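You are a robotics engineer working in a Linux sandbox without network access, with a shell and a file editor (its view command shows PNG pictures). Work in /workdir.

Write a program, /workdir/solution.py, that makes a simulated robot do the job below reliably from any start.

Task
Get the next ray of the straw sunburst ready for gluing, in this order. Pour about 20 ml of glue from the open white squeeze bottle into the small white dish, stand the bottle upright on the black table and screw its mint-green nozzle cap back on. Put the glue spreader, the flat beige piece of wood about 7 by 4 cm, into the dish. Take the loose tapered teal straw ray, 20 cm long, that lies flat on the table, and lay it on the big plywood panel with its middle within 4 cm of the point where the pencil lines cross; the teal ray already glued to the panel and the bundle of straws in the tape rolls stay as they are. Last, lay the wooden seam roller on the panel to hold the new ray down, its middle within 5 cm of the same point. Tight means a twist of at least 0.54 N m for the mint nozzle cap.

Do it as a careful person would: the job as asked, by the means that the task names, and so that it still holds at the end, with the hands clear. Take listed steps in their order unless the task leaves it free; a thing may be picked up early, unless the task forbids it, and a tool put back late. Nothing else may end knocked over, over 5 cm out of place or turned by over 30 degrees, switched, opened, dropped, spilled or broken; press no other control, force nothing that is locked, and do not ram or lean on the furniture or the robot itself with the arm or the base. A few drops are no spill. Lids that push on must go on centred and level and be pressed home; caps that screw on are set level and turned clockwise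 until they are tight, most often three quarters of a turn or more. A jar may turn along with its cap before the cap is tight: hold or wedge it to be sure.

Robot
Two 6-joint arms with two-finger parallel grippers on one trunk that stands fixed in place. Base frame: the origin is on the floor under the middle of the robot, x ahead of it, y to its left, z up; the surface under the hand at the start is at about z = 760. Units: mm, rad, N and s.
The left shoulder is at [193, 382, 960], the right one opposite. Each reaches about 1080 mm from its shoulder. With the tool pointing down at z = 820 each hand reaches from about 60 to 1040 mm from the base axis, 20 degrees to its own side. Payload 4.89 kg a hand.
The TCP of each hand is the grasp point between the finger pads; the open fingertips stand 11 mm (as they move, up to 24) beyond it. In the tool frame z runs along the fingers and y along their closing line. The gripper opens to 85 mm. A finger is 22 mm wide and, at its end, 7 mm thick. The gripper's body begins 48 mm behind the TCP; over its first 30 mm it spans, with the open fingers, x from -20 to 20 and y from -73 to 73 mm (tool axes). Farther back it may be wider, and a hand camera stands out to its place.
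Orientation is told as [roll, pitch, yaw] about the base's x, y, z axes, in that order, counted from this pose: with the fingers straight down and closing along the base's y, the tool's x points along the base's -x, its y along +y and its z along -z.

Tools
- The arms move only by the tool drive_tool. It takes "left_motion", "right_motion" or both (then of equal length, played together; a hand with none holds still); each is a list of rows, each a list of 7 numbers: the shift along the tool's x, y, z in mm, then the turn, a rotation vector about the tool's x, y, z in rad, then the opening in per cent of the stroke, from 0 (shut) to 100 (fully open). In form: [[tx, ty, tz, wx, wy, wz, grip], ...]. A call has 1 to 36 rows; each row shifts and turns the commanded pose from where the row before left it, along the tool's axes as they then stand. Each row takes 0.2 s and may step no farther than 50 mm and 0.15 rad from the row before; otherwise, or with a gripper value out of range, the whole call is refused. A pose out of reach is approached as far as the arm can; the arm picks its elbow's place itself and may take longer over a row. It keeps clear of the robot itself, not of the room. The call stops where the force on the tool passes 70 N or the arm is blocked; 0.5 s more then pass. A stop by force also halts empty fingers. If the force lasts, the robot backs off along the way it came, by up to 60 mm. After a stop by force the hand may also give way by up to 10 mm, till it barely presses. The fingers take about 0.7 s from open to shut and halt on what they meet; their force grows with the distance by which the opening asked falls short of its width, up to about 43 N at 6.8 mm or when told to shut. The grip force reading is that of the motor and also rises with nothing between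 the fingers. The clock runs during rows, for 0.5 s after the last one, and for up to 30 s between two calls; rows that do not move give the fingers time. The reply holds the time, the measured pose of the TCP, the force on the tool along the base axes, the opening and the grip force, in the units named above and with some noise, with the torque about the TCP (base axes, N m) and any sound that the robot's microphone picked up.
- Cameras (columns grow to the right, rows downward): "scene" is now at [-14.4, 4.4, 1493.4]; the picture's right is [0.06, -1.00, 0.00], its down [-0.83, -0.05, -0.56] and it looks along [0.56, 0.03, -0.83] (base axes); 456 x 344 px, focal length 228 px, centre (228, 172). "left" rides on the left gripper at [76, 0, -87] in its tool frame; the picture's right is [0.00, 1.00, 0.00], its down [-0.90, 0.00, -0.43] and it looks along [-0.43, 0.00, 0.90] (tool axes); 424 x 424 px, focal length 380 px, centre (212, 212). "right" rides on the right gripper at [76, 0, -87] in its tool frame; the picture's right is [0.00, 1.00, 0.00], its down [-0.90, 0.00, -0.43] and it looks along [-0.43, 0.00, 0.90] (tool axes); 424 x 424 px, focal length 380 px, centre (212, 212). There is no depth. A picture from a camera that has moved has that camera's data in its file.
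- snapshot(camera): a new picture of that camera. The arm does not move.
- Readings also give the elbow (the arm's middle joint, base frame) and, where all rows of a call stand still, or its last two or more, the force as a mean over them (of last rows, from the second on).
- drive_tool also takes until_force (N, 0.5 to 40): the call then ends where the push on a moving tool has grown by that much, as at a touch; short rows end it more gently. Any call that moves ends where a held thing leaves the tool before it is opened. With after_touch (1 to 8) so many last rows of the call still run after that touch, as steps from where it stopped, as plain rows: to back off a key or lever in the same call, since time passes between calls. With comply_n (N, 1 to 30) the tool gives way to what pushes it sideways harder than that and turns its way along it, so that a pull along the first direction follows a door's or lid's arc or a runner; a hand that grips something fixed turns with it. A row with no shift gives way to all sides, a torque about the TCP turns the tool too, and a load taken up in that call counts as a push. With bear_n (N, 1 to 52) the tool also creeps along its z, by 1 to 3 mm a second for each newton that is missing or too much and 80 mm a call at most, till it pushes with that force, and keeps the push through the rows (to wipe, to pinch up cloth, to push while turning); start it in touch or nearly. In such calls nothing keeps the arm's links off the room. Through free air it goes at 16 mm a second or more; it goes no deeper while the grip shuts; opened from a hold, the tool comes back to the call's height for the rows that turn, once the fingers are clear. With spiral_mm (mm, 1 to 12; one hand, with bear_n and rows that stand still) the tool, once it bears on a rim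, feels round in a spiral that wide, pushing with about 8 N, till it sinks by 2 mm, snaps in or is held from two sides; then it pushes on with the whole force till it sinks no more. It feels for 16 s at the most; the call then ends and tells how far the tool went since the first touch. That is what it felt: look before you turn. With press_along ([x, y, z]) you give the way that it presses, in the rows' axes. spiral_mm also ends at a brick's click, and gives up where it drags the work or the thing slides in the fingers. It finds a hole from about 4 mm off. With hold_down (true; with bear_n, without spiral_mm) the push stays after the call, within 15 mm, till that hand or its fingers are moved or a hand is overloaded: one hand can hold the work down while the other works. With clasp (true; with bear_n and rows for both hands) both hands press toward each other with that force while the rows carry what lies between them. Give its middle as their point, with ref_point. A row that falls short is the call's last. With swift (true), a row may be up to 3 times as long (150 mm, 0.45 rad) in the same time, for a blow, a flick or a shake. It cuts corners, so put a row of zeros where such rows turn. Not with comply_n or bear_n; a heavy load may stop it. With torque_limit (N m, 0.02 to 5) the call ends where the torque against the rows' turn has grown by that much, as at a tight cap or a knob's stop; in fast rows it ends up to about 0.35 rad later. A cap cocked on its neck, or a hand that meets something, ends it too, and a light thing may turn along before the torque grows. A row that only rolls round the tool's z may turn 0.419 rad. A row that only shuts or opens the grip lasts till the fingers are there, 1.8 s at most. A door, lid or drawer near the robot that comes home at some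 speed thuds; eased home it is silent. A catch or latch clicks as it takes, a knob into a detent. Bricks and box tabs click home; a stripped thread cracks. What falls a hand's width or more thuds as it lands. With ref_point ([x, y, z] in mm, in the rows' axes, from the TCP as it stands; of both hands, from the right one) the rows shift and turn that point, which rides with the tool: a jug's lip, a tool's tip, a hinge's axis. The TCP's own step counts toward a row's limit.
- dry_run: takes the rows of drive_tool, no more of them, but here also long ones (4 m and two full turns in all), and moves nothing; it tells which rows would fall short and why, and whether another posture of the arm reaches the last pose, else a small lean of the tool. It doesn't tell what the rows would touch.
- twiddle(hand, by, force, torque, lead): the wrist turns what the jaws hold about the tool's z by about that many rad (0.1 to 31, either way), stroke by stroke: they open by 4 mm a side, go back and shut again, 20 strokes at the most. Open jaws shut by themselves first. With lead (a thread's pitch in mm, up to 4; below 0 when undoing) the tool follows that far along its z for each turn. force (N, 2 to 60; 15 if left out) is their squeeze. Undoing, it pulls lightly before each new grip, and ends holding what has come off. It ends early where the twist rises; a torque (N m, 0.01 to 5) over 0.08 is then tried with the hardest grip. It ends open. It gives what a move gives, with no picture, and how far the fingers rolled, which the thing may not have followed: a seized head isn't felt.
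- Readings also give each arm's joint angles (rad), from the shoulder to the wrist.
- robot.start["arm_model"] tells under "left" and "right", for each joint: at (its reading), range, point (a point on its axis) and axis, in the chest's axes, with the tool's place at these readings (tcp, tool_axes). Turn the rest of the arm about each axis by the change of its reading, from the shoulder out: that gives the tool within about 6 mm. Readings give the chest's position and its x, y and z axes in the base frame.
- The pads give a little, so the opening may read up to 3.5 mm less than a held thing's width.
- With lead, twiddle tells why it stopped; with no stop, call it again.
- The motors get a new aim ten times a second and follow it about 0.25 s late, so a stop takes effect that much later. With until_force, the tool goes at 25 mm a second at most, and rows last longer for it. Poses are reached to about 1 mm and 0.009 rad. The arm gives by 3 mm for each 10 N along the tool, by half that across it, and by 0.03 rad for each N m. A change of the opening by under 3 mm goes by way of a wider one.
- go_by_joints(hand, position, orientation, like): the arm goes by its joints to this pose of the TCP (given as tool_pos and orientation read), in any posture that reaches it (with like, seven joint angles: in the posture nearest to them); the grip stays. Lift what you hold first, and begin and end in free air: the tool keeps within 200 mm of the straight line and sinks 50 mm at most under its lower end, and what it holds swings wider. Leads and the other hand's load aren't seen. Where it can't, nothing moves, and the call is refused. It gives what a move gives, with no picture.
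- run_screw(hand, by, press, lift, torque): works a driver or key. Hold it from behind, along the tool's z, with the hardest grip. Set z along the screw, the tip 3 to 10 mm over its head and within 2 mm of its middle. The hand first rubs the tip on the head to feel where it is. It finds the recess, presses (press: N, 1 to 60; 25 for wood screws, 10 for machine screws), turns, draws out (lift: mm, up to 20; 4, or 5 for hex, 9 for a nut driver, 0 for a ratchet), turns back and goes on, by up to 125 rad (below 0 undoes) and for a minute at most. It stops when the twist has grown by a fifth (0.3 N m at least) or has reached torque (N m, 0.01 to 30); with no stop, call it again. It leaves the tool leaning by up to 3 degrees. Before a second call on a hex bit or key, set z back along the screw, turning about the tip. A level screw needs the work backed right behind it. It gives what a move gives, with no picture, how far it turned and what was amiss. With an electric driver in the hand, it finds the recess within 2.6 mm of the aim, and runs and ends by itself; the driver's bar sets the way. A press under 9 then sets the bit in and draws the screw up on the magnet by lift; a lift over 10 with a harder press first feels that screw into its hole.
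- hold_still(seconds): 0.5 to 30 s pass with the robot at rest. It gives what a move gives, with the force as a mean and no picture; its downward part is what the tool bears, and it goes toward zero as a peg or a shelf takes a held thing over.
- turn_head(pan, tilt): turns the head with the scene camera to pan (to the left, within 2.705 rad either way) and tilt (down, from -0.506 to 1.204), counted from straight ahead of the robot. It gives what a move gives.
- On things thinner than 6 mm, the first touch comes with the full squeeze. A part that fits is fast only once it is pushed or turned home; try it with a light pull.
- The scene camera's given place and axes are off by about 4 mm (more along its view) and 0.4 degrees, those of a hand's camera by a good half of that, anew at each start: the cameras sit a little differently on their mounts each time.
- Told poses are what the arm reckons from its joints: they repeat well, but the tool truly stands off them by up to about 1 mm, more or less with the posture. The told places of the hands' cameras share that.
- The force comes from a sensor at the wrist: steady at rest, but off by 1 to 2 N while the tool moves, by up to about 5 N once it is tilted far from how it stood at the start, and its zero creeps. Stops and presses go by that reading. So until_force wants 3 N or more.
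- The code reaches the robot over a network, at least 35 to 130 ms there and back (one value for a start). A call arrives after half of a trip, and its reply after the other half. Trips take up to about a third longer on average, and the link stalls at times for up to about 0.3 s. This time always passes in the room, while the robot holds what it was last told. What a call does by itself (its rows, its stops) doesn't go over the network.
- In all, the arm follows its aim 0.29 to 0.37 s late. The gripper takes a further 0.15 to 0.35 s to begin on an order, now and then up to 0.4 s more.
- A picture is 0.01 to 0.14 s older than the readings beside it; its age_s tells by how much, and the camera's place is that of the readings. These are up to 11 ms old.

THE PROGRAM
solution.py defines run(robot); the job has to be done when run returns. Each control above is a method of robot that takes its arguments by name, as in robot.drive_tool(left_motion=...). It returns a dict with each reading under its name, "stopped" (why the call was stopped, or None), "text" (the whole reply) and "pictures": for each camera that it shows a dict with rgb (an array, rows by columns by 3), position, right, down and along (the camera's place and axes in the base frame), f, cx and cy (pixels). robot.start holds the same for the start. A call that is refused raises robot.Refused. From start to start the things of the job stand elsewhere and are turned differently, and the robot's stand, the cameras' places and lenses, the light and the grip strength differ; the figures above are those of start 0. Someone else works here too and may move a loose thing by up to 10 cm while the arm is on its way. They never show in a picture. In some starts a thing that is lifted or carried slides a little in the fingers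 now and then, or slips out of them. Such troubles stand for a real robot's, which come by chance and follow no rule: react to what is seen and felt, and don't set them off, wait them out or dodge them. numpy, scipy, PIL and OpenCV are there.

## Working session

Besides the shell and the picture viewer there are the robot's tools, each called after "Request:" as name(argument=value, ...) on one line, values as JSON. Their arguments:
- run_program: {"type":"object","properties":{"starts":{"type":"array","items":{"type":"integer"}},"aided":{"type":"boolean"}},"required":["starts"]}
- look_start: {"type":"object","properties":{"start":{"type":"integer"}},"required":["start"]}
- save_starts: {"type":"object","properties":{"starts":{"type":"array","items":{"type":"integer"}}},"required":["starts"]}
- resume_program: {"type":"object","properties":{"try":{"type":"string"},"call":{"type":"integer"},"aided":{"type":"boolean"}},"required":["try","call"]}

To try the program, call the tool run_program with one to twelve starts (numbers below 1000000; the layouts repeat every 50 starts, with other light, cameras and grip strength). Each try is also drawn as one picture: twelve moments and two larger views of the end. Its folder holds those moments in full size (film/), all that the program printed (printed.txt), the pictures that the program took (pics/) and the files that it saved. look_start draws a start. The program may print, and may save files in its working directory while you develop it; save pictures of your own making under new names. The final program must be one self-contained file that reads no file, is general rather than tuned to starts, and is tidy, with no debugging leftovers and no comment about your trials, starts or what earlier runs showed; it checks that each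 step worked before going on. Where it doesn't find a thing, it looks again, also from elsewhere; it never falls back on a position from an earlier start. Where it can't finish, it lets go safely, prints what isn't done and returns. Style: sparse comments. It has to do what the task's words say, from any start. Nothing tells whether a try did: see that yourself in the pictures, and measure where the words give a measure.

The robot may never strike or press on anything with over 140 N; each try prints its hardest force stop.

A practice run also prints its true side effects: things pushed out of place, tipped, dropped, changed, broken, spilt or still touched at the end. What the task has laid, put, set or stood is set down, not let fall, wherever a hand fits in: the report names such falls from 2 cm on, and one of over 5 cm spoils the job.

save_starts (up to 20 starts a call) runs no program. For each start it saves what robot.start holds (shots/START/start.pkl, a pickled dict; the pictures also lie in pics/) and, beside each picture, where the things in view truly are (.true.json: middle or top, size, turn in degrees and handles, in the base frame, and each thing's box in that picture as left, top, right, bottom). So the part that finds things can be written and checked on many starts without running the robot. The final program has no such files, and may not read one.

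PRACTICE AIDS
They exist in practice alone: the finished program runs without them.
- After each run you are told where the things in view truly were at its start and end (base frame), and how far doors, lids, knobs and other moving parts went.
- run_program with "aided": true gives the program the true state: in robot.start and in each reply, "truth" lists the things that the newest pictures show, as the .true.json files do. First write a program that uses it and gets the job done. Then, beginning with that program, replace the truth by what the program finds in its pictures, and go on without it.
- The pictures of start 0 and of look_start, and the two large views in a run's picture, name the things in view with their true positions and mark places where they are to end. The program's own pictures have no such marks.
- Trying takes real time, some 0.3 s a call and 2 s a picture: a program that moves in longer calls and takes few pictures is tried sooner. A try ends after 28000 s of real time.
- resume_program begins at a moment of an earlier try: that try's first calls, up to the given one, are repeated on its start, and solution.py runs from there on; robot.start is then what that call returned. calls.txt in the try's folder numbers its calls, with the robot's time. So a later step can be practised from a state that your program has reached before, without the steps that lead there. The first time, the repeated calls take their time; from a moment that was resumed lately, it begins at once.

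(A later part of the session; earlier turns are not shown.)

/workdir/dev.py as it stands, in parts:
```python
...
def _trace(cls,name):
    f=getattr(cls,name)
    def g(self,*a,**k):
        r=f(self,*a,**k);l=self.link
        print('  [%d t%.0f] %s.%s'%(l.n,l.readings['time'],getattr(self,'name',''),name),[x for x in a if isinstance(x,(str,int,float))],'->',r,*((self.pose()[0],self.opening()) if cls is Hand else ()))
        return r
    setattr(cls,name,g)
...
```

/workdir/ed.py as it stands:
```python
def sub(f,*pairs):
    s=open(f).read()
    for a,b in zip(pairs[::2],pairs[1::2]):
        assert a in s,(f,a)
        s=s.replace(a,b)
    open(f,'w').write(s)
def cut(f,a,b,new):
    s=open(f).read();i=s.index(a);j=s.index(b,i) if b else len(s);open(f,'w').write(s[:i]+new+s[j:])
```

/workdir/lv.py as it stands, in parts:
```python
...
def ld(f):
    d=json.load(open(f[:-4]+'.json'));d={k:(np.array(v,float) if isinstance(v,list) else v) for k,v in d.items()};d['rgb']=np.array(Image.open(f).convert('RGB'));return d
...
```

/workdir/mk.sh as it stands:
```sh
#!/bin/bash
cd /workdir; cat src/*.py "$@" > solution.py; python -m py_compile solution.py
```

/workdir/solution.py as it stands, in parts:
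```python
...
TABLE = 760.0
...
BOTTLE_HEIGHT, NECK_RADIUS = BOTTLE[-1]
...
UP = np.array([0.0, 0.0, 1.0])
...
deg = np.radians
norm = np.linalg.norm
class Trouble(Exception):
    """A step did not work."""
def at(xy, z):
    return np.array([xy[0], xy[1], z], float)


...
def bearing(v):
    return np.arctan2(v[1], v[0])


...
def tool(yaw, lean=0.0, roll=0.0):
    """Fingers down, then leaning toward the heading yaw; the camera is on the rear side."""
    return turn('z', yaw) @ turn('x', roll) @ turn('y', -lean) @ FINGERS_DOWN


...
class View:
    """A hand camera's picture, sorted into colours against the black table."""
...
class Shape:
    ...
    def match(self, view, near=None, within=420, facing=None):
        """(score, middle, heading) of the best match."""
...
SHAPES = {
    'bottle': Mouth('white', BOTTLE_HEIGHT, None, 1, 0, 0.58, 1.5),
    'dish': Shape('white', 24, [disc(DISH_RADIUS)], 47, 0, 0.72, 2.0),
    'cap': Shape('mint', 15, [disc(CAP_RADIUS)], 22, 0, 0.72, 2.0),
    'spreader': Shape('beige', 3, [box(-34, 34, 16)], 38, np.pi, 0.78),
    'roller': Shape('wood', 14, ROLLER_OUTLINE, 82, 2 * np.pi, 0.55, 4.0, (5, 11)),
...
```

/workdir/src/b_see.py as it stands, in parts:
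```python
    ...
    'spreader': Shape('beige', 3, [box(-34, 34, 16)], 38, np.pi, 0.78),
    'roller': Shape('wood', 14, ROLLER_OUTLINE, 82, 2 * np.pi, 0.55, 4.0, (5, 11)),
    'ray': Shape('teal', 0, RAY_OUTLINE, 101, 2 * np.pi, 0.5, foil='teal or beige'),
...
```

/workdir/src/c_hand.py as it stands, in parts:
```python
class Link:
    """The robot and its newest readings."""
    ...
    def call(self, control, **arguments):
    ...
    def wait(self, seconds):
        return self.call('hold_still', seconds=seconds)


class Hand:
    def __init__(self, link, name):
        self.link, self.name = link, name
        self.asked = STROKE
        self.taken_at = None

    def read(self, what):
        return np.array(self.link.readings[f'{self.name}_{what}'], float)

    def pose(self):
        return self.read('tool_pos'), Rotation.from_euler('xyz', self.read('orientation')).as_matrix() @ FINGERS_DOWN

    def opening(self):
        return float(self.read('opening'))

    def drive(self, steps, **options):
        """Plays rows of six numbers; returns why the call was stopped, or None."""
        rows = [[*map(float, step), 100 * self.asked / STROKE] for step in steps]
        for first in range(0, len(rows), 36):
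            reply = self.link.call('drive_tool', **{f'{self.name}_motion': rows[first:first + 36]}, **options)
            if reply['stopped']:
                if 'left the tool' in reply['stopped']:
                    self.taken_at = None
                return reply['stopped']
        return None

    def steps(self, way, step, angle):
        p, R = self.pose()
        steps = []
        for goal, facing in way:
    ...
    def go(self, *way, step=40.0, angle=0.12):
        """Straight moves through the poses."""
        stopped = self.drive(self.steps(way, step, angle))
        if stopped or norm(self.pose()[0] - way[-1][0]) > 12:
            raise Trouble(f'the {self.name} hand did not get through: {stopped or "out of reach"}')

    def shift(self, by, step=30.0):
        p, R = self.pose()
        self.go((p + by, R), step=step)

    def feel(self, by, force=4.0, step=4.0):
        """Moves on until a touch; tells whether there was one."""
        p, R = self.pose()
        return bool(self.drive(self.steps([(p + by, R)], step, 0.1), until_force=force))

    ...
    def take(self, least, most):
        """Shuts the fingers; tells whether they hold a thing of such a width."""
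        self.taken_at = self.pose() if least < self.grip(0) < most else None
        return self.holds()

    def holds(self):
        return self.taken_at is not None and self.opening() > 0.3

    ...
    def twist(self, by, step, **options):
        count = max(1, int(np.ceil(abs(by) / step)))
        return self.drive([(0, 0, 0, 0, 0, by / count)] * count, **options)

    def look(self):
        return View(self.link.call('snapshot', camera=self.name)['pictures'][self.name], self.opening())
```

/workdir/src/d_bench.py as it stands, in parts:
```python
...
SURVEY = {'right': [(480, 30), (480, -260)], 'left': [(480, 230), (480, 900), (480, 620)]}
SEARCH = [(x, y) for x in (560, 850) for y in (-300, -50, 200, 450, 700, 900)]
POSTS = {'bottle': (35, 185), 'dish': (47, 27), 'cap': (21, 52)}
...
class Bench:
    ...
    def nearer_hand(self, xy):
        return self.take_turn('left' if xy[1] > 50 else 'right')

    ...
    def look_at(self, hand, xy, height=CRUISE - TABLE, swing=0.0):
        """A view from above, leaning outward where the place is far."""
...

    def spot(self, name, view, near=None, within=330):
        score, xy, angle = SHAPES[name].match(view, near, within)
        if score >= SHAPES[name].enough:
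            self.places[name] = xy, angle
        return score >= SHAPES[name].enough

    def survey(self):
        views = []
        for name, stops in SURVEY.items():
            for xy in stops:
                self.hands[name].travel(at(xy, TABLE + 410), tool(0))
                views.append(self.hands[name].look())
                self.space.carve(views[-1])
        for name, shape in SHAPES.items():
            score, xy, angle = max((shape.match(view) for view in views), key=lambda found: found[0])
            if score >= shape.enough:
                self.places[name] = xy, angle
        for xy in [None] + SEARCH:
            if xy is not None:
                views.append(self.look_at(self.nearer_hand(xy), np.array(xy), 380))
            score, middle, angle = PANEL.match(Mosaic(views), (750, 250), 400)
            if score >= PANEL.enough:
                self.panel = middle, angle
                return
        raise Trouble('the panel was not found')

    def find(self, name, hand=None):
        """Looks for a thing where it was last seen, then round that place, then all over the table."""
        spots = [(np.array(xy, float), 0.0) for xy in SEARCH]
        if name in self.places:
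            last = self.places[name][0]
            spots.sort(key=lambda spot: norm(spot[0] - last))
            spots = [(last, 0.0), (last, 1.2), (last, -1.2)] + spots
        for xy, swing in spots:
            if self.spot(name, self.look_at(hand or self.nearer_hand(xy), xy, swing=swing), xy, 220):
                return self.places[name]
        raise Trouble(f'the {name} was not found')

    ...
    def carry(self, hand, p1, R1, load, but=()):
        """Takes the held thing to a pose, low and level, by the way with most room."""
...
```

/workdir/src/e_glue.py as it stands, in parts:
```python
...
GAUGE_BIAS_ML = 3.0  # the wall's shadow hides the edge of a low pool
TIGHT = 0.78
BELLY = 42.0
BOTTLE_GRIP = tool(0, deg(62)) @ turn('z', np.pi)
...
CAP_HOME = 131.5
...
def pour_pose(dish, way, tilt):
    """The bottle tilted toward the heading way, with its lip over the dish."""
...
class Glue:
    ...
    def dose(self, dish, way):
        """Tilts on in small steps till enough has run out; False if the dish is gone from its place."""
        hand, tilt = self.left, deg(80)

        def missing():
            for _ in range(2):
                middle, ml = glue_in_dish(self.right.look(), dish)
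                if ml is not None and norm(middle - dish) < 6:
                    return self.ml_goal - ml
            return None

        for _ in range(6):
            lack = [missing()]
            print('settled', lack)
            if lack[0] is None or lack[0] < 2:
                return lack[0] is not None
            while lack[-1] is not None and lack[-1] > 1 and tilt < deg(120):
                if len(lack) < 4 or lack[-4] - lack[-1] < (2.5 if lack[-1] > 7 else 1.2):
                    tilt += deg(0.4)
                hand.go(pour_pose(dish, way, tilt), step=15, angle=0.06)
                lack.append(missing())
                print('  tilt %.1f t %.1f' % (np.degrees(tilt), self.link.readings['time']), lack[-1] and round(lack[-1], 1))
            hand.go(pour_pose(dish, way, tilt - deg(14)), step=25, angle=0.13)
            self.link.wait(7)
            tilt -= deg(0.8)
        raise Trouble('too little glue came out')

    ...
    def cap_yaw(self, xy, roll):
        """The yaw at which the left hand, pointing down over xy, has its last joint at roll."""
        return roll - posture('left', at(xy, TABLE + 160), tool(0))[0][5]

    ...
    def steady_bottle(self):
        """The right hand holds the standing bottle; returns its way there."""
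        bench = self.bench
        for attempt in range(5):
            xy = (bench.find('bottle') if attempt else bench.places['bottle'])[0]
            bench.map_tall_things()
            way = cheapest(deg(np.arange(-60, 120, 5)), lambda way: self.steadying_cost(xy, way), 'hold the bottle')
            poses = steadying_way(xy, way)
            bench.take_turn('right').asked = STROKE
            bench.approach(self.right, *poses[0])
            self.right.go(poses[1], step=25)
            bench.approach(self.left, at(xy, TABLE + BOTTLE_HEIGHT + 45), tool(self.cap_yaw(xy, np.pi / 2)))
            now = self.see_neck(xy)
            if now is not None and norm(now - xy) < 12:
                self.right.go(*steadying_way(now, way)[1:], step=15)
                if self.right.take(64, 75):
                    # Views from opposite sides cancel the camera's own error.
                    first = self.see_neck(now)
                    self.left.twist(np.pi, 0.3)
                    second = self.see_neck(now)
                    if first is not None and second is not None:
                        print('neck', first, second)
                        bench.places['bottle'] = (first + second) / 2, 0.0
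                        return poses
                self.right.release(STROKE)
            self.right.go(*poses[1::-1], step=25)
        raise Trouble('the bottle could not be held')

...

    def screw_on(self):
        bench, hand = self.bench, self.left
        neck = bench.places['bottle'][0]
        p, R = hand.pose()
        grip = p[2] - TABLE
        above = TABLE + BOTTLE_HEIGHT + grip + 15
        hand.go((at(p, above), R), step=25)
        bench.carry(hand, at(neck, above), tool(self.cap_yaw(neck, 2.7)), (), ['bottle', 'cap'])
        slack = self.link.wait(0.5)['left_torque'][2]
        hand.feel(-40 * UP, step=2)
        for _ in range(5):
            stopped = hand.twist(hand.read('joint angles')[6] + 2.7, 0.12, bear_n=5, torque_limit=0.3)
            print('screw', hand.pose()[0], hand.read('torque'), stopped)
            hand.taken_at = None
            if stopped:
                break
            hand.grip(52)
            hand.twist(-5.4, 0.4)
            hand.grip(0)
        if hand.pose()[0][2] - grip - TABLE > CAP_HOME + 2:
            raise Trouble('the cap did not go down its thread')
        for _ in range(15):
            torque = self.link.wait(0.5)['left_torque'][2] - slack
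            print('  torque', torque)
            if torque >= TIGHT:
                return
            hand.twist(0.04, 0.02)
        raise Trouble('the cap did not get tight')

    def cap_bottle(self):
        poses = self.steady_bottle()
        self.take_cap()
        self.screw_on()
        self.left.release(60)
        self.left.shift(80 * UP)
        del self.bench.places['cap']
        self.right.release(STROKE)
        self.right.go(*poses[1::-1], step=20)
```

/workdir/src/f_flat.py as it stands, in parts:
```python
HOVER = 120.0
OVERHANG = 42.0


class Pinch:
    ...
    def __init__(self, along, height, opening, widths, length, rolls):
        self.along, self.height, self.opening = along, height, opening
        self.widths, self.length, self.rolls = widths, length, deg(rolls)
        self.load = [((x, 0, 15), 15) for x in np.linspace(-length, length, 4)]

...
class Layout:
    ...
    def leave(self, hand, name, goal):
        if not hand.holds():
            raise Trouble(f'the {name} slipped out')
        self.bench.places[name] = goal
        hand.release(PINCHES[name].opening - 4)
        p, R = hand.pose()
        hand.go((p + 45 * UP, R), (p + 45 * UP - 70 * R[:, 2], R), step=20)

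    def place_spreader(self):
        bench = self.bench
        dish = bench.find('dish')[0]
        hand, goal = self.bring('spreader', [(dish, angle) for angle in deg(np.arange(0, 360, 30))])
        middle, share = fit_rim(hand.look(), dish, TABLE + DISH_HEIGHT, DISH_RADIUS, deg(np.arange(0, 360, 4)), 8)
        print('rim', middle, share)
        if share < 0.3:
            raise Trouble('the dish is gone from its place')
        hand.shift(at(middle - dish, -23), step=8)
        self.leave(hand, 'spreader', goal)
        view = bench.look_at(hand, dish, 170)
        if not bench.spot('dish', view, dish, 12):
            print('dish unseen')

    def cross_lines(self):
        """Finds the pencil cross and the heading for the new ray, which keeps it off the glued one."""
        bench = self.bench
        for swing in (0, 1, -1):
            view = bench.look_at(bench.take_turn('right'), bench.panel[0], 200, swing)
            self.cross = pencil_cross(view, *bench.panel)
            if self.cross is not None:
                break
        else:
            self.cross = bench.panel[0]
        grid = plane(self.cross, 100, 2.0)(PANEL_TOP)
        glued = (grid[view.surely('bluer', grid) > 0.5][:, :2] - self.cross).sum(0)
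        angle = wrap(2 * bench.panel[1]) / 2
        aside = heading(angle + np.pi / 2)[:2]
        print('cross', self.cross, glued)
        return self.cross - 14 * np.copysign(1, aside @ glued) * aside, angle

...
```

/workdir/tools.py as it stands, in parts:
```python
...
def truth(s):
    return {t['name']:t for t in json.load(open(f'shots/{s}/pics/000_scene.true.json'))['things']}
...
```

View /workdir/tmp.png

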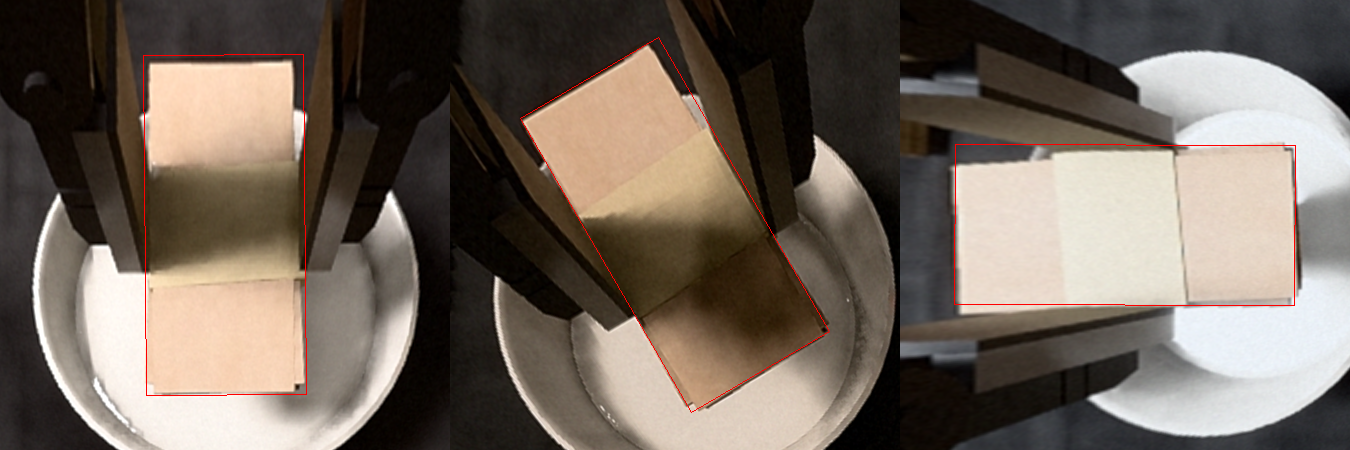

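```bash
cd /workdir; python3 - <<'E'
from ed import *
f='src/c_hand.py'
sub(f,"        self.taken_at = None\n\n    def read","        self.taken_at = self.width = None\n\n    def read")
sub(f,"""                return reply['stopped']
        return None
""","""                return reply['stopped']
        if self.holds() and abs(self.opening() - self.width) > 3.5:
            self.width = self.opening()
            return 'the held thing slid in the fingers'
        return None
""")
sub(f,"""        self.taken_at = self.pose() if least < self.grip(0) < most else None
""","""        self.width = self.grip(0)
        self.taken_at = self.pose() if least < self.width < most else None
""")
f='src/d_bench.py'
cut(f,"        spots = [(np.array(xy, float), 0.0) for xy in SEARCH]","        for xy, swing in spots:",
"""        last = self.places[name][0] if name in self.places else self.panel[0] + (400, 0)
        spots = [(last, swing) for swing in (0.0, 1.2, -1.2) if name in self.places]
        spots += [(xy, 0.0) for xy in sorted(SEARCH, key=lambda xy: norm(xy - last))]
""")
sub(f,"SEARCH = [(x, y) for x in (560, 850) for y in (-300, -50, 200, 450, 700, 900)]","SEARCH = [np.array([x, y], float) for x in (560, 880) for y in (-300, -50, 200, 450, 700, 900)]",
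 "self.look_at(self.nearer_hand(xy), np.array(xy), 380)","self.look_at(self.nearer_hand(xy), xy, 380)",
 "def spot(self, name, view, near=None, within=330):","def spot(self, name, view, near, within):")
f='src/e_glue.py'
sub(f,"            print('settled', lack)\n","")
cut(f,"                print('  tilt","            hand.go(pour_pose(dish, way, tilt - deg(14))","")
sub(f,"                        print('neck', first, second)\n","")
cut(f,"    def screw_on(self):","    def cap_bottle(self):",'''    def screw_on(self):
        bench, hand = self.bench, self.left
        neck, taken_at = bench.places['bottle'][0], hand.taken_at
        grip = taken_at[0][2] - TABLE
        above = TABLE + BOTTLE_HEIGHT + grip + 15
        hand.go((at(taken_at[0], above), taken_at[1]), step=25)
        bench.carry(hand, at(neck, above), tool(self.cap_yaw(neck, 2.7)), (), ['bottle', 'cap'])
        slack = self.link.wait(0.5)['left_torque'][2]
        hand.feel(-40 * UP, step=2)
        if not hand.holds():
            raise Trouble('the cap slipped out')
        hand.taken_at = None
        for _ in range(5):
            if hand.twist(hand.read('joint angles')[6] + 2.7, 0.12, bear_n=5, torque_limit=0.3):
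                break
            hand.grip(52)
            hand.twist(-5.4, 0.4)
            hand.grip(0)
        if hand.pose()[0][2] - grip - TABLE > CAP_HOME + 2:
            self.link.call('twiddle', hand='left', by=-4 * np.pi, force=40, lead=-3)
            if hand.take(38, 46) and not hand.feel(30 * UP, force=12):
                hand.taken_at = taken_at
            raise Trouble('the cap did not go down its thread')
        torques = []
        while len(torques) < 15:
            torques.append(self.link.wait(0.5)['left_torque'][2] - slack)
            if torques[-1] >= TIGHT:
                break
            hand.twist(0.04, 0.02)
        if max(torques) < TIGHT_ENOUGH:
            raise Trouble('the cap did not get tight')

''')
sub(f,"TIGHT = 0.78\n","TIGHT, TIGHT_ENOUGH = 0.78, 0.6\n")
f='src/f_flat.py'
sub(f,"self.widths, self.length, self.rolls = widths, length, deg(rolls)","self.widths, self.rolls = widths, deg(rolls)")
cut(f,"        middle, share = fit_rim(hand.look()","    def cross_lines",'''        # Rim and spreader are measured in one picture, so the camera's own error drops out.
        view, (p, R) = hand.look(), hand.pose()
        angle, top = bearing(-R[:, 0]), at(dish, TABLE + 3.7 + p[2] - hand.taken_at[0][2])
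        middle, share = fit_rim(view, dish, angle + np.pi, 3)
        if share < 0.55:
            raise Trouble('the dish is gone from its place')
        hand.shift(at(middle - held_spreader(view, top, angle), TABLE + RELEASE_HEIGHT - top[2]), step=8)
        self.leave(hand, 'spreader', goal)
        if bench.spot('spreader', bench.look_at(hand, dish, 220), dish, 120) \\
                and norm(bench.places['spreader'][0] - dish) > 30:
            raise Trouble('the spreader lies beside the dish')

''')
sub(f,"OVERHANG = 42.0\n","OVERHANG = 42.0\nRELEASE_HEIGHT = 23.0  # of the spreader's top; the fingertips stay just out of the glue\n",
"        print('cross', self.cross, glued)\n","")
sub('src/g_run.py',"times=3","times=4")
f='dev.py'
s=open(f).read()
s+='''
_gd=glue_in_dish
def glue_in_dish(v,n):
    r=_gd(v,n);print('ml',r[1] and round(float(r[1]),1),end=' ');return r
_fr=fit_rim
def fit_rim(v,n,a,pl):
    r=_fr(v,n,a,pl)
    if pl>1 or r[1]<.7: print('   rim',r[0],'%.2f'%r[1])
    return r
_hs=held_spreader
def held_spreader(*a):
    r=_hs(*a);print('   held',r,a[1]);return r
_trace(Hand,'twist')
_w=Link.wait
def _wait(self,s):
    r=_w(self,s);print('   wait',s,'tq',r['left_torque'][2],'t %.0f'%r['time']);return r
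Link.wait=_wait
_run=run
def run(robot):
    _run(robot);print('.'*60*0)
'''
open(f,'w').write(s)
E
./mk.sh; python3 -m pyflakes solution.py 2>/dev/null; awk 'length>120' solution.py; cat > fm.py <<'E'
from lv import *
import time
files=[(s,f) for s in (13,21) for f in sorted(glob.glob(f'runs/021_start{s}/pics/*_[lr]*.png'))[:20]]+[(s,f) for s in range(0,50,3) for f in glob.glob(f'shots/{s}/pics/000_[lr]*.png')]
for s,f in files:
    v=View(ld(f),85);t=time.time();sc,xy,a=SHAPES['roller'].match(v);c=np.array(truth(s)['wooden seam roller']['centre'][:2])
    if sc>.4:print('OK   ' if norm(xy-c)<25 else 'FALSE',f,'%.2f'%sc,xy,'%.1fs'%(time.time()-t),flush=True)
E
timeout 560 python3 fm.py
```

```text
FALSE runs/021_start13/pics/000_left.png 0.44 [430.44 846.51] 3.5s
OK    runs/021_start13/pics/000_right.png 0.74 [836.13  62.53] 3.5s
OK    runs/021_start13/pics/002_right.png 0.85 [834.18  64.66] 3.4s
FALSE runs/021_start13/pics/010_left.png 0.51 [897.62 818.66] 3.4s
OK    runs/021_start13/pics/032_right.png 0.89 [831.83  62.27] 3.4s
OK    runs/021_start13/pics/036_left.png 0.72 [838.56  45.53] 3.4s
FALSE runs/021_start13/pics/039_left.png 0.43 [761.11 464.05] 3.4s
FALSE runs/021_start13/pics/041_left.png 0.47 [897.68 818.67] 3.5s
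OK    runs/021_start13/pics/050_right.png 0.81 [830.14  58.73] 3.4s
OK    runs/021_start13/pics/055_left.png 0.92 [833.73  48.36] 3.5s
OK    runs/021_start21/pics/002_right.png 0.58 [1015.87   32.88] 3.7s
OK    runs/021_start21/pics/007_left.png 0.59 [1011.03   30.65] 3.8s
FALSE runs/021_start21/pics/010_left.png 0.47 [990.1  727.61] 3.8s
FALSE runs/021_start21/pics/012_left.png 0.45 [828.47 498.24] 3.7s
FALSE runs/021_start21/pics/026_left.png 0.45 [828.25 499.4 ] 3.7s
OK    shots/0/pics/000_right.png 0.77 [792.42  49.85] 3.8s
FALSE shots/6/pics/000_left.png 0.44 [775.71 565.49] 3.2s
OK    shots/6/pics/000_right.png 0.79 [781.9   55.35] 3.4s
OK    shots/9/pics/000_right.png 0.81 [788.73   5.09] 3.2s
OK    shots/12/pics/000_right.png 0.84 [734.99  55.73] 3.4s
OK    shots/15/pics/000_right.png 0.82 [789.7    3.13] 3.2s
OK    shots/18/pics/000_right.png 0.71 [791.57  54.1 ] 3.5s
OK    shots/24/pics/000_right.png 0.78 [836.03 -45.63] 3.0s
OK    shots/27/pics/000_right.png 0.90 [737.8   54.23] 2.9s
OK    shots/30/pics/000_right.png 0.81 [735.99 -46.71] 3.0s
FALSE shots/33/pics/000_left.png 0.40 [750.53 404.2 ] 3.0s
OK    shots/33/pics/000_right.png 0.78 [845.34   2.69] 3.0s
FALSE shots/36/pics/000_left.png 0.41 [744.99 402.84] 3.0s
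OK    shots/36/pics/000_right.png 0.68 [837.51   2.97] 3.0s
OK    shots/39/pics/000_right.png 0.76 [838.03 -46.5 ] 2.9s
OK    shots/42/pics/000_right.png 0.90 [730.26  55.04] 3.0s
OK    shots/45/pics/000_right.png 0.83 [785.94   4.83] 3.2s
OK    shots/48/pics/000_right.png 0.78 [791.89   1.39] 3.2s
```

```bash
cd /workdir; sed -i 's/82, 2 \* np.pi, 0.55, 4.0, (5, 11))/82, 2 * np.pi, 0.62, 4.0, (5, 11))/' src/b_see.py; ./mk.sh dev.py; python3 -c "import solution"
```

```text
(no output)
```

Request:
run_program(starts=[62,69,71,75], aided=true)

```text
start 62: the program ran to its end; ended at 159 s after 55 calls; force stops 0; side effects: none; picture: runs/022_start62/film.png
truly, at the start (base frame, mm): white glue bottle middle [565.0, 805.0, 833.0], turned 20.0 degrees; white glue dish middle [659.0, 629.0, 774.0], turned 98.0 degrees; black work table top [710.0, 250.0, 760.0], turned 90.0 degrees; veneer glue spreader middle [765.0, 610.0, 762.0], turned 129.0 degrees; cut teal ray middle [550.0, -80.0, 760.0], its own corners [[650.0, -84.0, 760.0], [450.0, -71.0, 760.0], [450.0, -80.0, 760.0], [650.0, -85.0, 760.0]], 100% lying open; pencilled plywood panel middle [649.0, 249.0, 765.0], turned 135.0 degrees; wooden seam roller middle [730.0, 59.0, 773.0], turned 135.0 degrees; veneer slip middle [534.0, 34.0, 760.0], turned 92.0 degrees; press platen middle [535.0, 985.0, 858.0], slid to 0.0 (shut 0.0, open 58.0)
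truly, at the end (base frame, mm): white glue bottle middle [565.0, 805.0, 833.0], turned 20.0 degrees; white glue dish middle [659.0, 629.0, 774.0], turned 98.0 degrees; black work table top [710.0, 250.0, 760.0], turned 90.0 degrees; veneer glue spreader middle [765.0, 610.0, 762.0], turned 129.0 degrees; cut teal ray middle [550.0, -80.0, 760.0], its own corners [[650.0, -84.0, 760.0], [450.0, -71.0, 760.0], [450.0, -80.0, 760.0], [650.0, -85.0, 760.0]], 100% lying open; pencilled plywood panel middle [649.0, 249.0, 765.0], turned 135.0 degrees; wooden seam roller middle [730.0, 59.0, 773.0], turned 135.0 degrees; press hand wheel middle [541.0, 985.0, 1016.0], turned to 0.0 degrees (shut 0.0, open 2088.0); red glue brush middle [520.0, 725.0, 764.0], turned 6.0 degrees; press platen middle [535.0, 985.0, 858.0], slid to 0.0 (shut 0.0, open 58.0); masking tape roll middle [606.0, 490.0, 814.0], turned -70.0 degrees; rust straw coaster middle [775.0, 800.0, 765.0], turned 88.0 degrees; mint nozzle cap middle [460.0, 470.0, 786.0], turned 90.0 degrees; masking tape roll middle [606.0, 489.0, 778.0], turned 160.0 degrees; golden straw coaster middle [775.0, 930.0, 765.0], turned 92.0 degrees
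truly, parts that move: press platen slides from 0 (shut) to 58 (open) mm: 0 at the start, 0 to 0 on the way, 0 at the end; seam roller wheel turns from 0 (shut) to 360 (open) degrees: -1.4 at the start, -1.4 to -1.4 on the way, -1.4 at the end; press hand wheel turns from 0 (shut) to 2088 (open) degrees: 0 at the start, 0 to 0 on the way, 0 at the end
   match 0.91 [654.33 250.  ] 45
  [13 t60] right.feel [] -> False [378.8 -20.5 771.2] 0.0
  [14 t61] right.feel [] -> True [389.8 -20.1 772. ] 0.0
   match dish 0.94 [660.12 627.29] 0
   match bottle 1.00 [564.95 803.45] 0
   plan reach the bottle 0.126 cost 0
Trouble: the left hand did not get through: out of reach.
  [24 t84] left.grip [85.0] -> 85.6 [522.  798.2 954.4] 85.6
  [26 t88] right.grip [16.0] -> 16.0 [ 349.8 -479.9 1139.7] 16.0
   match dish 0.95 [660.12 627.29] 0
   match bottle 1.00 [565.45 803.45] 0
   plan reach the bottle 0.125 cost 0
Trouble: the left hand did not get through: out of reach.
  [33 t108] left.grip [85.0] -> 85.6 [523.4 797.8 954.8] 85.6
  [35 t111] right.grip [32.0] -> 32.0 [ 350.  -480.4 1139.9] 32.0
   match dish 0.95 [660.78 627.29] 0
   match bottle 1.00 [565.45 803.45] 0
   plan reach the bottle 0.125 cost 0
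Trouble: the left hand did not get through: out of reach.
  [43 t131] left.grip [85.0] -> 86.4 [523.5 796.6 949.8] 86.4
  [45 t135] right.grip [48.0] -> 48.0 [ 349.9 -480.  1139.8] 48.0
   match dish 0.94 [660.12 627.29] 0
   match bottle 1.00 [564.95 803.45] 0
   plan reach the bottle 0.126 cost 0
Trouble: the left hand did not get through: out of reach.
  [53 t156] left.grip [85.0] -> 85.6 [523.3 797.5 954.5] 85.6
  [55 t159] right.grip [64.0] -> 64.0 [ 350.  -479.9 1139.7] 64.0
Not done: pour the glue and stand the bottle; screw the cap on; put the spreader in the dish; lay the ray; lay the roller on the ray.

start 69: the program ran to its end; ended at 869 s after 362 calls; force stops 0; side effects: straightedge was pushed out of place; offcut roll was pushed out of place; picture: runs/022_start69/film.png
truly, at the start (base frame, mm): white glue bottle middle [498.0, 514.0, 833.0], turned -144.0 degrees; white glue dish middle [754.0, 578.0, 774.0], turned 7.0 degrees; black work table top [760.0, 150.0, 760.0], turned 90.0 degrees; veneer glue spreader middle [790.0, 432.0, 762.0], turned 98.0 degrees; cut teal ray middle [600.0, -180.0, 760.0], its own corners [[700.0, -184.0, 760.0], [500.0, -171.0, 760.0], [500.0, -180.0, 760.0], [700.0, -185.0, 760.0]], 100% lying open; pencilled plywood panel middle [699.0, 149.0, 765.0], turned 135.0 degrees; wooden seam roller middle [570.0, -136.0, 773.0], turned -94.0 degrees; mint nozzle cap middle [510.0, 370.0, 786.0], turned 90.0 degrees; masking tape roll middle [656.0, 390.0, 814.0], turned -70.0 degrees; veneer slip middle [584.0, -66.0, 760.0], turned 92.0 degrees; masking tape roll middle [656.0, 389.0, 778.0], turned 160.0 degrees; seam roller wheel middle [637.0, -134.0, 775.0], turned to -1.4 degrees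 (shut 0.0, open 360.0); straw sliver middle [675.0, 396.0, 761.0], its own corners [[687.0, 374.0, 760.0], [669.0, 420.0, 760.0], [664.0, 418.0, 760.0], [681.0, 372.0, 760.0]], 100% lying open; white straightedge middle [672.0, 280.0, 773.0], turned 90.0 degrees; red glue brush middle [570.0, 625.0, 764.0], turned 6.0 degrees; masking tape roll middle [850.0, -160.0, 886.0], turned 70.0 degrees
truly, at the end (base frame, mm): white glue bottle middle [507.0, 248.0, 835.0], turned 140.0 degrees; white glue dish middle [754.0, 578.0, 774.0], turned 8.0 degrees; black work table top [760.0, 150.0, 760.0], turned 90.0 degrees; veneer glue spreader middle [790.0, 432.0, 762.0], turned 98.0 degrees; cut teal ray middle [600.0, -180.0, 760.0], its own corners [[700.0, -184.0, 760.0], [500.0, -171.0, 760.0], [500.0, -180.0, 760.0], [700.0, -185.0, 760.0]], 100% lying open; pencilled plywood panel middle [699.0, 149.0, 765.0], turned 135.0 degrees; wooden seam roller middle [570.0, -136.0, 773.0], turned -94.0 degrees; press hand wheel middle [591.0, 885.0, 1016.0], turned to 0.0 degrees (shut 0.0, open 2088.0); red glue brush middle [570.0, 625.0, 764.0], turned 6.0 degrees; small hammer middle [604.0, -305.0, 771.0], turned 28.0 degrees
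truly, parts that move: seam roller wheel turns from 0 (shut) to 360 (open) degrees: -1.4 at the start, -1.4 to -1.4 on the way, -1.4 at the end; press platen slides from 0 (shut) to 58 (open) mm: 0 at the start, 0 to 0 on the way, 0 at the end; press hand wheel turns from 0 (shut) to 2088 (open) degrees: 0 at the start, 0 to 0 on the way, 0 at the end
.1  271.67] 0
   match bottle 0.84 [512.1  270.17] 0
   plan hold the bottle 0.698 cost 6
   match bottle 0.30 [510.6  271.67] 0
Trouble: the bottle could not be held.
  [184 t348] left.grip [85.0] -> 85.2 [513.6 271.2 950.7] 85.2
  [188 t357] right.grip [85.0] -> 84.8 [423.7 196.4 922.6] 84.8
   plan hold the bottle 0.698 cost 6
   match bottle 0.37 [510.6  271.67] 0
   match bottle 0.84 [512.6  270.67] 0
   plan hold the bottle 0.698 cost 6
   match bottle 0.31 [510.6  271.67] 0
   match bottle 0.84 [512.6  270.17] 0
   plan hold the bottle 0.698 cost 6
   match bottle 0.36 [511.1  271.67] 0
   match bottle 0.85 [512.6  270.17] 0
   plan hold the bottle 0.698 cost 6
   match bottle 0.31 [511.1  271.67] 0
   match bottle 0.85 [512.6  270.17] 0
   plan hold the bottle 0.698 cost 6
   match bottle 0.34 [511.1  271.67] 0
Trouble: the bottle could not be held.
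  [241 t516] left.grip [85.0] -> 85.2 [513.4 271.5 950.5] 85.2
  [245 t524] right.grip [85.0] -> 84.8 [424.8 195.9 923.2] 84.8
   plan hold the bottle 0.698 cost 6
   match bottle 0.34 [510.6  271.67] 0
   match bottle 0.84 [512.6  270.17] 0
   plan hold the bottle 0.698 cost 6
   match bottle 0.35 [510.6  271.67] 0
   match bottle 0.84 [512.6  270.17] 0
   plan hold the bottle 0.698 cost 6
   match bottle 0.36 [511.1  271.67] 0
   match bottle 0.85 [512.6  270.17] 0
   plan hold the bottle 0.698 cost 6
   match bottle 0.35 [510.6  271.67] 0
   match bottle 0.85 [513.1  270.17] 0
   plan hold the bottle 0.698 cost 6
   match bottle 0.33 [511.1  271.67] 0
Trouble: the bottle could not be held.
  [298 t683] left.grip [85.0] -> 85.2 [514.5 270.7 950.7] 85.2
  [302 t691] right.grip [85.0] -> 84.8 [425.  196.8 923.6] 84.8
   plan hold the bottle 0.698 cost 6
   match bottle 0.38 [511.1  271.67] 0
   match bottle 0.83 [512.1  270.17] 0
   plan hold the bottle 0.698 cost 6
   match bottle 0.35 [510.6  271.67] 0
   match bottle 0.85 [512.6  270.17] 0
   plan hold the bottle 0.698 cost 6
   match bottle 0.33 [510.6  271.67] 0
   match bottle 0.85 [512.6  270.17] 0
   plan hold the bottle 0.698 cost 6
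   match bottle 0.33 [511.1  271.67] 0
   match bottle 0.85 [513.1  269.67] 0
   plan hold the bottle 0.698 cost 6
   match bottle 0.37 [510.6  271.67] 0
Trouble: the bottle could not be held.
  [355 t851] left.grip [85.0] -> 85.2 [512.7 270.3 949.8] 85.2
  [359 t859] right.grip [85.0] -> 84.8 [425.8 195.6 923.1] 84.8
Not done: screw the cap on; put the spreader in the dish; lay the ray; lay the roller on the ray.

start 71: the program ran to its end; ended at 421 s after 242 calls; force stops 0; side effects: none; picture: runs/022_start71/film.png
truly, at the start (base frame, mm): white glue bottle middle [532.0, 462.0, 833.0], turned 172.0 degrees; white glue dish middle [660.0, 535.0, 774.0], turned 104.0 degrees; black work table top [760.0, 150.0, 760.0], turned 90.0 degrees; veneer glue spreader middle [833.0, 496.0, 762.0], turned 30.0 degrees; cut teal ray middle [600.0, -180.0, 760.0], its own corners [[700.0, -184.0, 760.0], [500.0, -171.0, 760.0], [500.0, -180.0, 760.0], [700.0, -185.0, 760.0]], 100% lying open; pencilled plywood panel middle [699.0, 149.0, 765.0], turned 135.0 degrees; wooden seam roller middle [1000.0, 34.0, 773.0], turned -152.0 degrees; veneer slip middle [584.0, -66.0, 760.0], turned 92.0 degrees; red glue brush middle [570.0, 625.0, 764.0], turned 6.0 degrees; masking tape roll middle [656.0, 390.0, 814.0], turned -70.0 degrees; straw sliver middle [654.0, 389.0, 787.0], its own corners [[674.0, 356.0, 760.0], [632.0, 418.0, 817.0], [635.0, 420.0, 817.0], [677.0, 358.0, 760.0]], 100% lying open; mint nozzle cap middle [510.0, 370.0, 786.0], turned 90.0 degrees; masking tape roll middle [656.0, 389.0, 778.0], turned 160.0 degrees; masking tape roll middle [850.0, -160.0, 886.0], turned 70.0 degrees; straw sliver middle [675.0, 396.0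, 761.0], its own corners [[687.0, 374.0, 760.0], [669.0, 420.0, 760.0], [664.0, 418.0, 760.0], [681.0, 372.0, 760.0]], 100% lying open; masking tape roll middle [851.0, -158.0, 850.0], turned -30.0 degrees
truly, at the end (base frame, mm): white glue bottle middle [502.0, 215.0, 833.0], turned 155.0 degrees; white glue dish middle [660.0, 535.0, 774.0], turned 104.0 degrees; black work table top [760.0, 150.0, 760.0], turned 90.0 degrees; veneer glue spreader middle [660.0, 535.0, 776.0], turned 0.0 degrees; cut teal ray middle [707.0, 144.0, 769.0], its own corners [[765.0, 226.0, 769.0], [645.0, 66.0, 769.0], [652.0, 61.0, 769.0], [766.0, 225.0, 769.0]], 100% lying open; pencilled plywood panel middle [699.0, 149.0, 765.0], turned 135.0 degrees; wooden seam roller middle [703.0, 150.0, 783.0], turned 145.0 degrees; mint nozzle cap middle [502.0, 215.0, 919.0], turned 8.0 degrees; seam roller wheel middle [669.0, 92.0, 784.0], turned to -1.9 degrees (shut 0.0, open 360.0); white straightedge middle [672.0, 280.0, 773.0], turned 90.0 degrees; masking tape roll middle [656.0, 390.0, 814.0], turned -70.0 degrees; masking tape roll middle [656.0, 389.0, 778.0], turned 160.0 degrees; masking tape roll middle [850.0, -160.0, 886.0], turned 70.0 degrees; long teal straw middle [877.0, -150.0, 884.0], its own corners [[823.0, -142.0, 760.0], [944.0, -167.0, 1001.0], [944.0, -159.0, 1001.0], [823.0, -134.0, 761.0]], 82% lying open; masking tape roll middle [851.0, -158.0, 850.0], turned -30.0 degrees; long teal straw middle [884.0, -163.0, 892.0], its own corners [[814.0, -151.0, 760.0], [972.0, -187.0, 1011.0], [974.0, -179.0, 1011.0], [816.0, -143.0, 760.0]], 93% lying open
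truly, parts that move: press platen slides from 0 (shut) to 58 (open) mm: 0 at the start, 0 to 0 on the way, 0 at the end; press hand wheel turns from 0 (shut) to 2088 (open) degrees: 0 at the start, 0 to 0 on the way, 0 at the end; seam roller wheel turns from 0 (shut) to 360 (open) degrees: -1.4 at the start, -1.9 to -0.9 on the way, -1.9 at the end
3] right.grip [85.0] -> 84.8 [500.4 212.3 803.5] 84.8
   match dish 0.91 [663.07 538.35] 0
   match spreader 0.98 [835.18 498.28] 31
   plan move the spreader (left (0 0 0) 0) cost 0
   match spreader 0.96 [834.18 499.28] 31
  [182 t296] left.feel [] -> True [834.6 499.6 781.1] 48.0
   [184] truth spreader [831. 498. 762.] 31.0 0 off [ 4.  2. 22.]
  [184 t298] left.grip [0] -> 31.5 [834.8 499.7 784.1] 31.5
   [185] truth spreader [831. 498. 803.] 31.0 0 off [ 4.  2. 22.]
   plan carry it (-0.531 0 0) cost 0
   [186] truth spreader [658. 539. 805.] 0.0 0 off [ 5. -1. 22.]
   rim [662.3  536.49] 1.00
   held [661.17 539.2 ] [663.07 538.35 806.5 ]
   [188] truth spreader [660. 535. 782.] 0.0 0 off [ 4. -0. 22.]
   [189] truth spreader [660. 535. 776.] 0.0 0 off [ 4. -0. 28.]
  [189 t306] left.grip [44] -> 44.5 [664.4 534.9 804.2] 44.5
   match spreader 0.49 [701.07 528.35] 74
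   match roller 0.94 [1011.86   37.53] 302
   match ray 0.97 [ 599.24 -179.21] 357
   match ray 0.94 [ 600.24 -180.21] -2
  [205 t336] right.feel [] -> True [ 575.9 -178.8  784.8] 0.0
   [206] truth ray [ 508. -179.  760.] None None off [-24.  -0.  25.]
   match ray 0.91 [ 506.38 -179.36] 2
  [213 t353] right.grip [0] -> 1.2 [ 415.9 -165.6  759.9] 1.2
   [214] truth ray [ 508. -178.  764.] None None off [-91.  -2.  18.]
   [215] truth ray [ 508. -177.  818.] None None off [-91.  -3.  18.]
   plan carry it (0.743 0 0) cost 0
   [216] truth ray [709. 143. 818.] None None off [-64. -65.  18.]
   [217] truth ray [710. 142. 788.] None None off [-69. -60.  18.]
   [218] truth ray [710. 142. 777.] None None off [-69. -61.  18.]
  [218 t370] right.feel [] -> True [641.1  81.1 795.1] 1.2
   [219] truth ray [708. 143. 769.] None None off [-67. -62.  28.]
  [219 t371] right.grip [14] -> 14.5 [641.4  81.3 796.7] 14.5
   match 0.86 [706.64 143.95] 55
   match roller 0.94 [1011.86   37.53] 302
   plan move the roller (left (3.14 -0.628 0) 1) cost 43
   match roller 0.89 [1006.53   34.86] 299
  [232 t401] left.feel [] -> True [998.3  49.9 784.5] 41.5
  [234 t404] left.grip [0] -> 25.5 [998.   49.9 786.7] 25.5
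   [235] truth roller [1000.   34.  814.] -152.0 1 off [-2. 16. 14.]
   plan carry it (-1.12 0 0) cost 0
   [236] truth roller [703. 150. 817.] 145.0 1 off [14.  9. 13.]
   [237] truth roller [704. 150. 783.] 145.0 0 off [14.  8. 13.]
  [237 t411] left.feel [] -> True [717.6 158.4 796.4] 25.5
  [238 t413] left.grip [38] -> 38.0 [716.7 158.5 796.5] 38.0
   match 0.93 [707.15 140.67] 236
All done.

start 75: the program ran to its end; ended at 474 s after 269 calls; force stops 0; side effects: none; picture: runs/022_start75/film.png
truly, at the start (base frame, mm): white glue bottle middle [534.0, 498.0, 833.0], turned 94.0 degrees; white glue dish middle [770.0, 600.0, 774.0], turned 90.0 degrees; black work table top [810.0, 200.0, 760.0], turned 90.0 degrees; veneer glue spreader middle [870.0, 543.0, 762.0], turned 87.0 degrees; cut teal ray middle [650.0, -130.0, 760.0], its own corners [[750.0, -134.0, 760.0], [550.0, -121.0, 760.0], [550.0, -130.0, 760.0], [750.0, -135.0, 760.0]], 100% lying open; pencilled plywood panel middle [749.0, 199.0, 765.0], turned 135.0 degrees; wooden seam roller middle [845.0, -235.0, 773.0], turned 73.0 degrees; mint nozzle cap middle [560.0, 420.0, 786.0], turned 90.0 degrees; masking tape roll middle [706.0, 440.0, 814.0], turned -70.0 degrees; straw sliver middle [704.0, 439.0, 787.0], its own corners [[724.0, 406.0, 760.0], [682.0, 468.0, 817.0], [685.0, 470.0, 817.0], [727.0, 408.0, 760.0]], 100% lying open; masking tape roll middle [706.0, 439.0, 778.0], turned 160.0 degrees; straw sliver middle [725.0, 446.0, 761.0], its own corners [[737.0, 424.0, 760.0], [719.0, 470.0, 760.0], [714.0, 468.0, 760.0], [731.0, 422.0, 760.0]], 100% lying open; white straightedge middle [722.0, 330.0, 773.0], turned 90.0 degrees; veneer slip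 middle [634.0, -16.0, 760.0], turned 92.0 degrees; red glue brush middle [620.0, 675.0, 764.0], turned 6.0 degrees
truly, at the end (base frame, mm): white glue bottle middle [554.0, 265.0, 833.0], turned 65.0 degrees; white glue dish middle [770.0, 600.0, 774.0], turned 90.0 degrees; black work table top [810.0, 200.0, 760.0], turned 90.0 degrees; veneer glue spreader middle [770.0, 601.0, 776.0], turned -2.0 degrees; cut teal ray middle [749.0, 201.0, 769.0], its own corners [[813.0, 277.0, 769.0], [681.0, 127.0, 769.0], [688.0, 121.0, 769.0], [814.0, 277.0, 769.0]], 100% lying open; pencilled plywood panel middle [749.0, 199.0, 765.0], turned 135.0 degrees; wooden seam roller middle [740.0, 206.0, 782.0], turned 143.0 degrees; seam roller wheel middle [705.0, 149.0, 784.0], turned to -0.2 degrees (shut 0.0, open 360.0); mint nozzle cap middle [554.0, 265.0, 919.0], turned 13.0 degrees; white straightedge middle [722.0, 330.0, 773.0], turned 90.0 degrees; masking tape roll middle [706.0, 440.0, 814.0], turned -70.0 degrees; straw sliver middle [704.0, 439.0, 787.0], its own corners [[724.0, 406.0, 760.0], [682.0, 468.0, 817.0], [685.0, 470.0, 817.0], [727.0, 408.0, 760.0]], 100% lying open; masking tape roll middle [706.0, 439.0, 778.0], turned 160.0 degrees; masking tape roll middle [900.0, -110.0, 886.0], turned 70.0 degrees; straw sliver middle [725.0, 446.0, 761.0], its own corners [[737.0, 424.0, 760.0], [719.0, 470.0, 760.0], [714.0, 468.0, 760.0], [731.0, 422.0, 760.0]], 100% lying open; masking tape roll middle [901.0, -108.0, 850.0], turned -30.0 degrees
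truly, parts that move: press hand wheel turns from 0 (shut) to 2088 (open) degrees: 0 at the start, 0 to 0 on the way, 0 at the end; press platen slides from 0 (shut) to 58 (open) mm: 0 at the start, 0 to 0 on the way, 0 at the end; seam roller wheel turns from 0 (shut) to 360 (open) degrees: -1.4 at the start, -2.1 to -0.2 on the way, -0.2 at the end
 [85.0] -> 85.0 [ 349.8 -478.6 1140.6] 85.0
   match dish 0.97 [771.01 598.  ] 0
   match spreader 0.97 [845.45 503.97] 81
   plan move the spreader (left (0 0 0) 0) cost 0
   match spreader 0.95 [846.45 505.97] 81
  [212 t358] left.feel [] -> True [847.5 505.5 781.6] 47.9
  [214 t362] left.grip [0] -> 31.5 [847.4 505.7 784.2] 31.5
   [215] truth spreader [847. 507. 804.] 82.0 1 off [ 0. -2. 22.]
   plan carry it (-1.42 0 0) cost 0
   [216] truth spreader [772. 598. 804.] 1.0 1 off [-1.  0. 22.]
   rim [768.48 598.34] 1.00
   held [770.86 595.95] [771.01 598.   805.4 ]
   [218] truth spreader [770. 601. 782.] 1.0 1 off [-1. -0. 22.]
   [219] truth spreader [770. 601. 776.] -2.0 0 off [-1. -0. 28.]
  [219 t369] left.grip [44] -> 44.4 [769.2 600.7 803.7] 44.4
   match spreader 0.48 [809.01 594.  ] 80
   match roller 0.89 [ 840.56 -234.53] 162
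   match ray 0.96 [ 649.42 -126.7 ] 357
   match ray 0.93 [ 649.42 -127.7 ] -3
  [235 t402] right.feel [] -> True [ 624.9 -126.5  784.9] 0.0
   [236] truth ray [ 558. -127.  760.] None None off [-26.   1.  25.]
   match ray 0.91 [ 555.98 -124.56] 2
  [243 t417] right.grip [0] -> 1.0 [ 465.1 -112.1  759.4] 1.0
   [244] truth ray [ 558. -124.  765.] None None off [-92.  -2.  17.]
   [245] truth ray [ 558. -124.  820.] None None off [-91.  -2.  17.]
   plan carry it (0.743 0 0) cost 0
   [246] truth ray [758. 195. 817.] None None off [-66. -63.  18.]
   [247] truth ray [755. 197. 788.] None None off [-66. -63.  18.]
   [248] truth ray [758. 194. 779.] None None off [-69. -60.  16.]
  [248 t433] right.feel [] -> True [689.2 134.2 795.3] 1.0
   [249] truth ray [751. 200. 772.] None None off [-62. -66.  25.]
  [249 t434] right.grip [14] -> 14.3 [689.4 134.2 796.7] 14.3
   [250] truth ray [749. 201. 769.] None None off [-86. -65.  69.]
   match 0.88 [746.5  202.02] 50
   match roller 0.89 [ 840.56 -234.53] 162
   plan move the roller (right (3.14 0.209 0) 1) cost 28
   match roller 0.77 [ 844.56 -239.86] 162
  [260 t455] right.feel [] -> True [ 850.1 -242.2  784. ] 42.3
  [262 t458] right.grip [0] -> 25.5 [ 850.  -242.4  786.5] 25.5
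   [263] truth roller [ 845. -235.  815.] 73.0 1 off [ 5. -7. 13.]
   plan carry it (1.2 120 0) cost 24
   [264] truth roller [740. 206. 816.] 142.0 1 off [ 9.  2. 14.]
   [265] truth roller [741. 206. 783.] 142.0 1 off [ 9.  2. 13.]
  [265 t468] right.feel [] -> True [750.  208.1 796.1] 25.5
  [266 t470] right.grip [38] -> 38.5 [749.8 207.2 795.7] 38.5
   match 0.74 [737.18 191.65] 235
All done.
```

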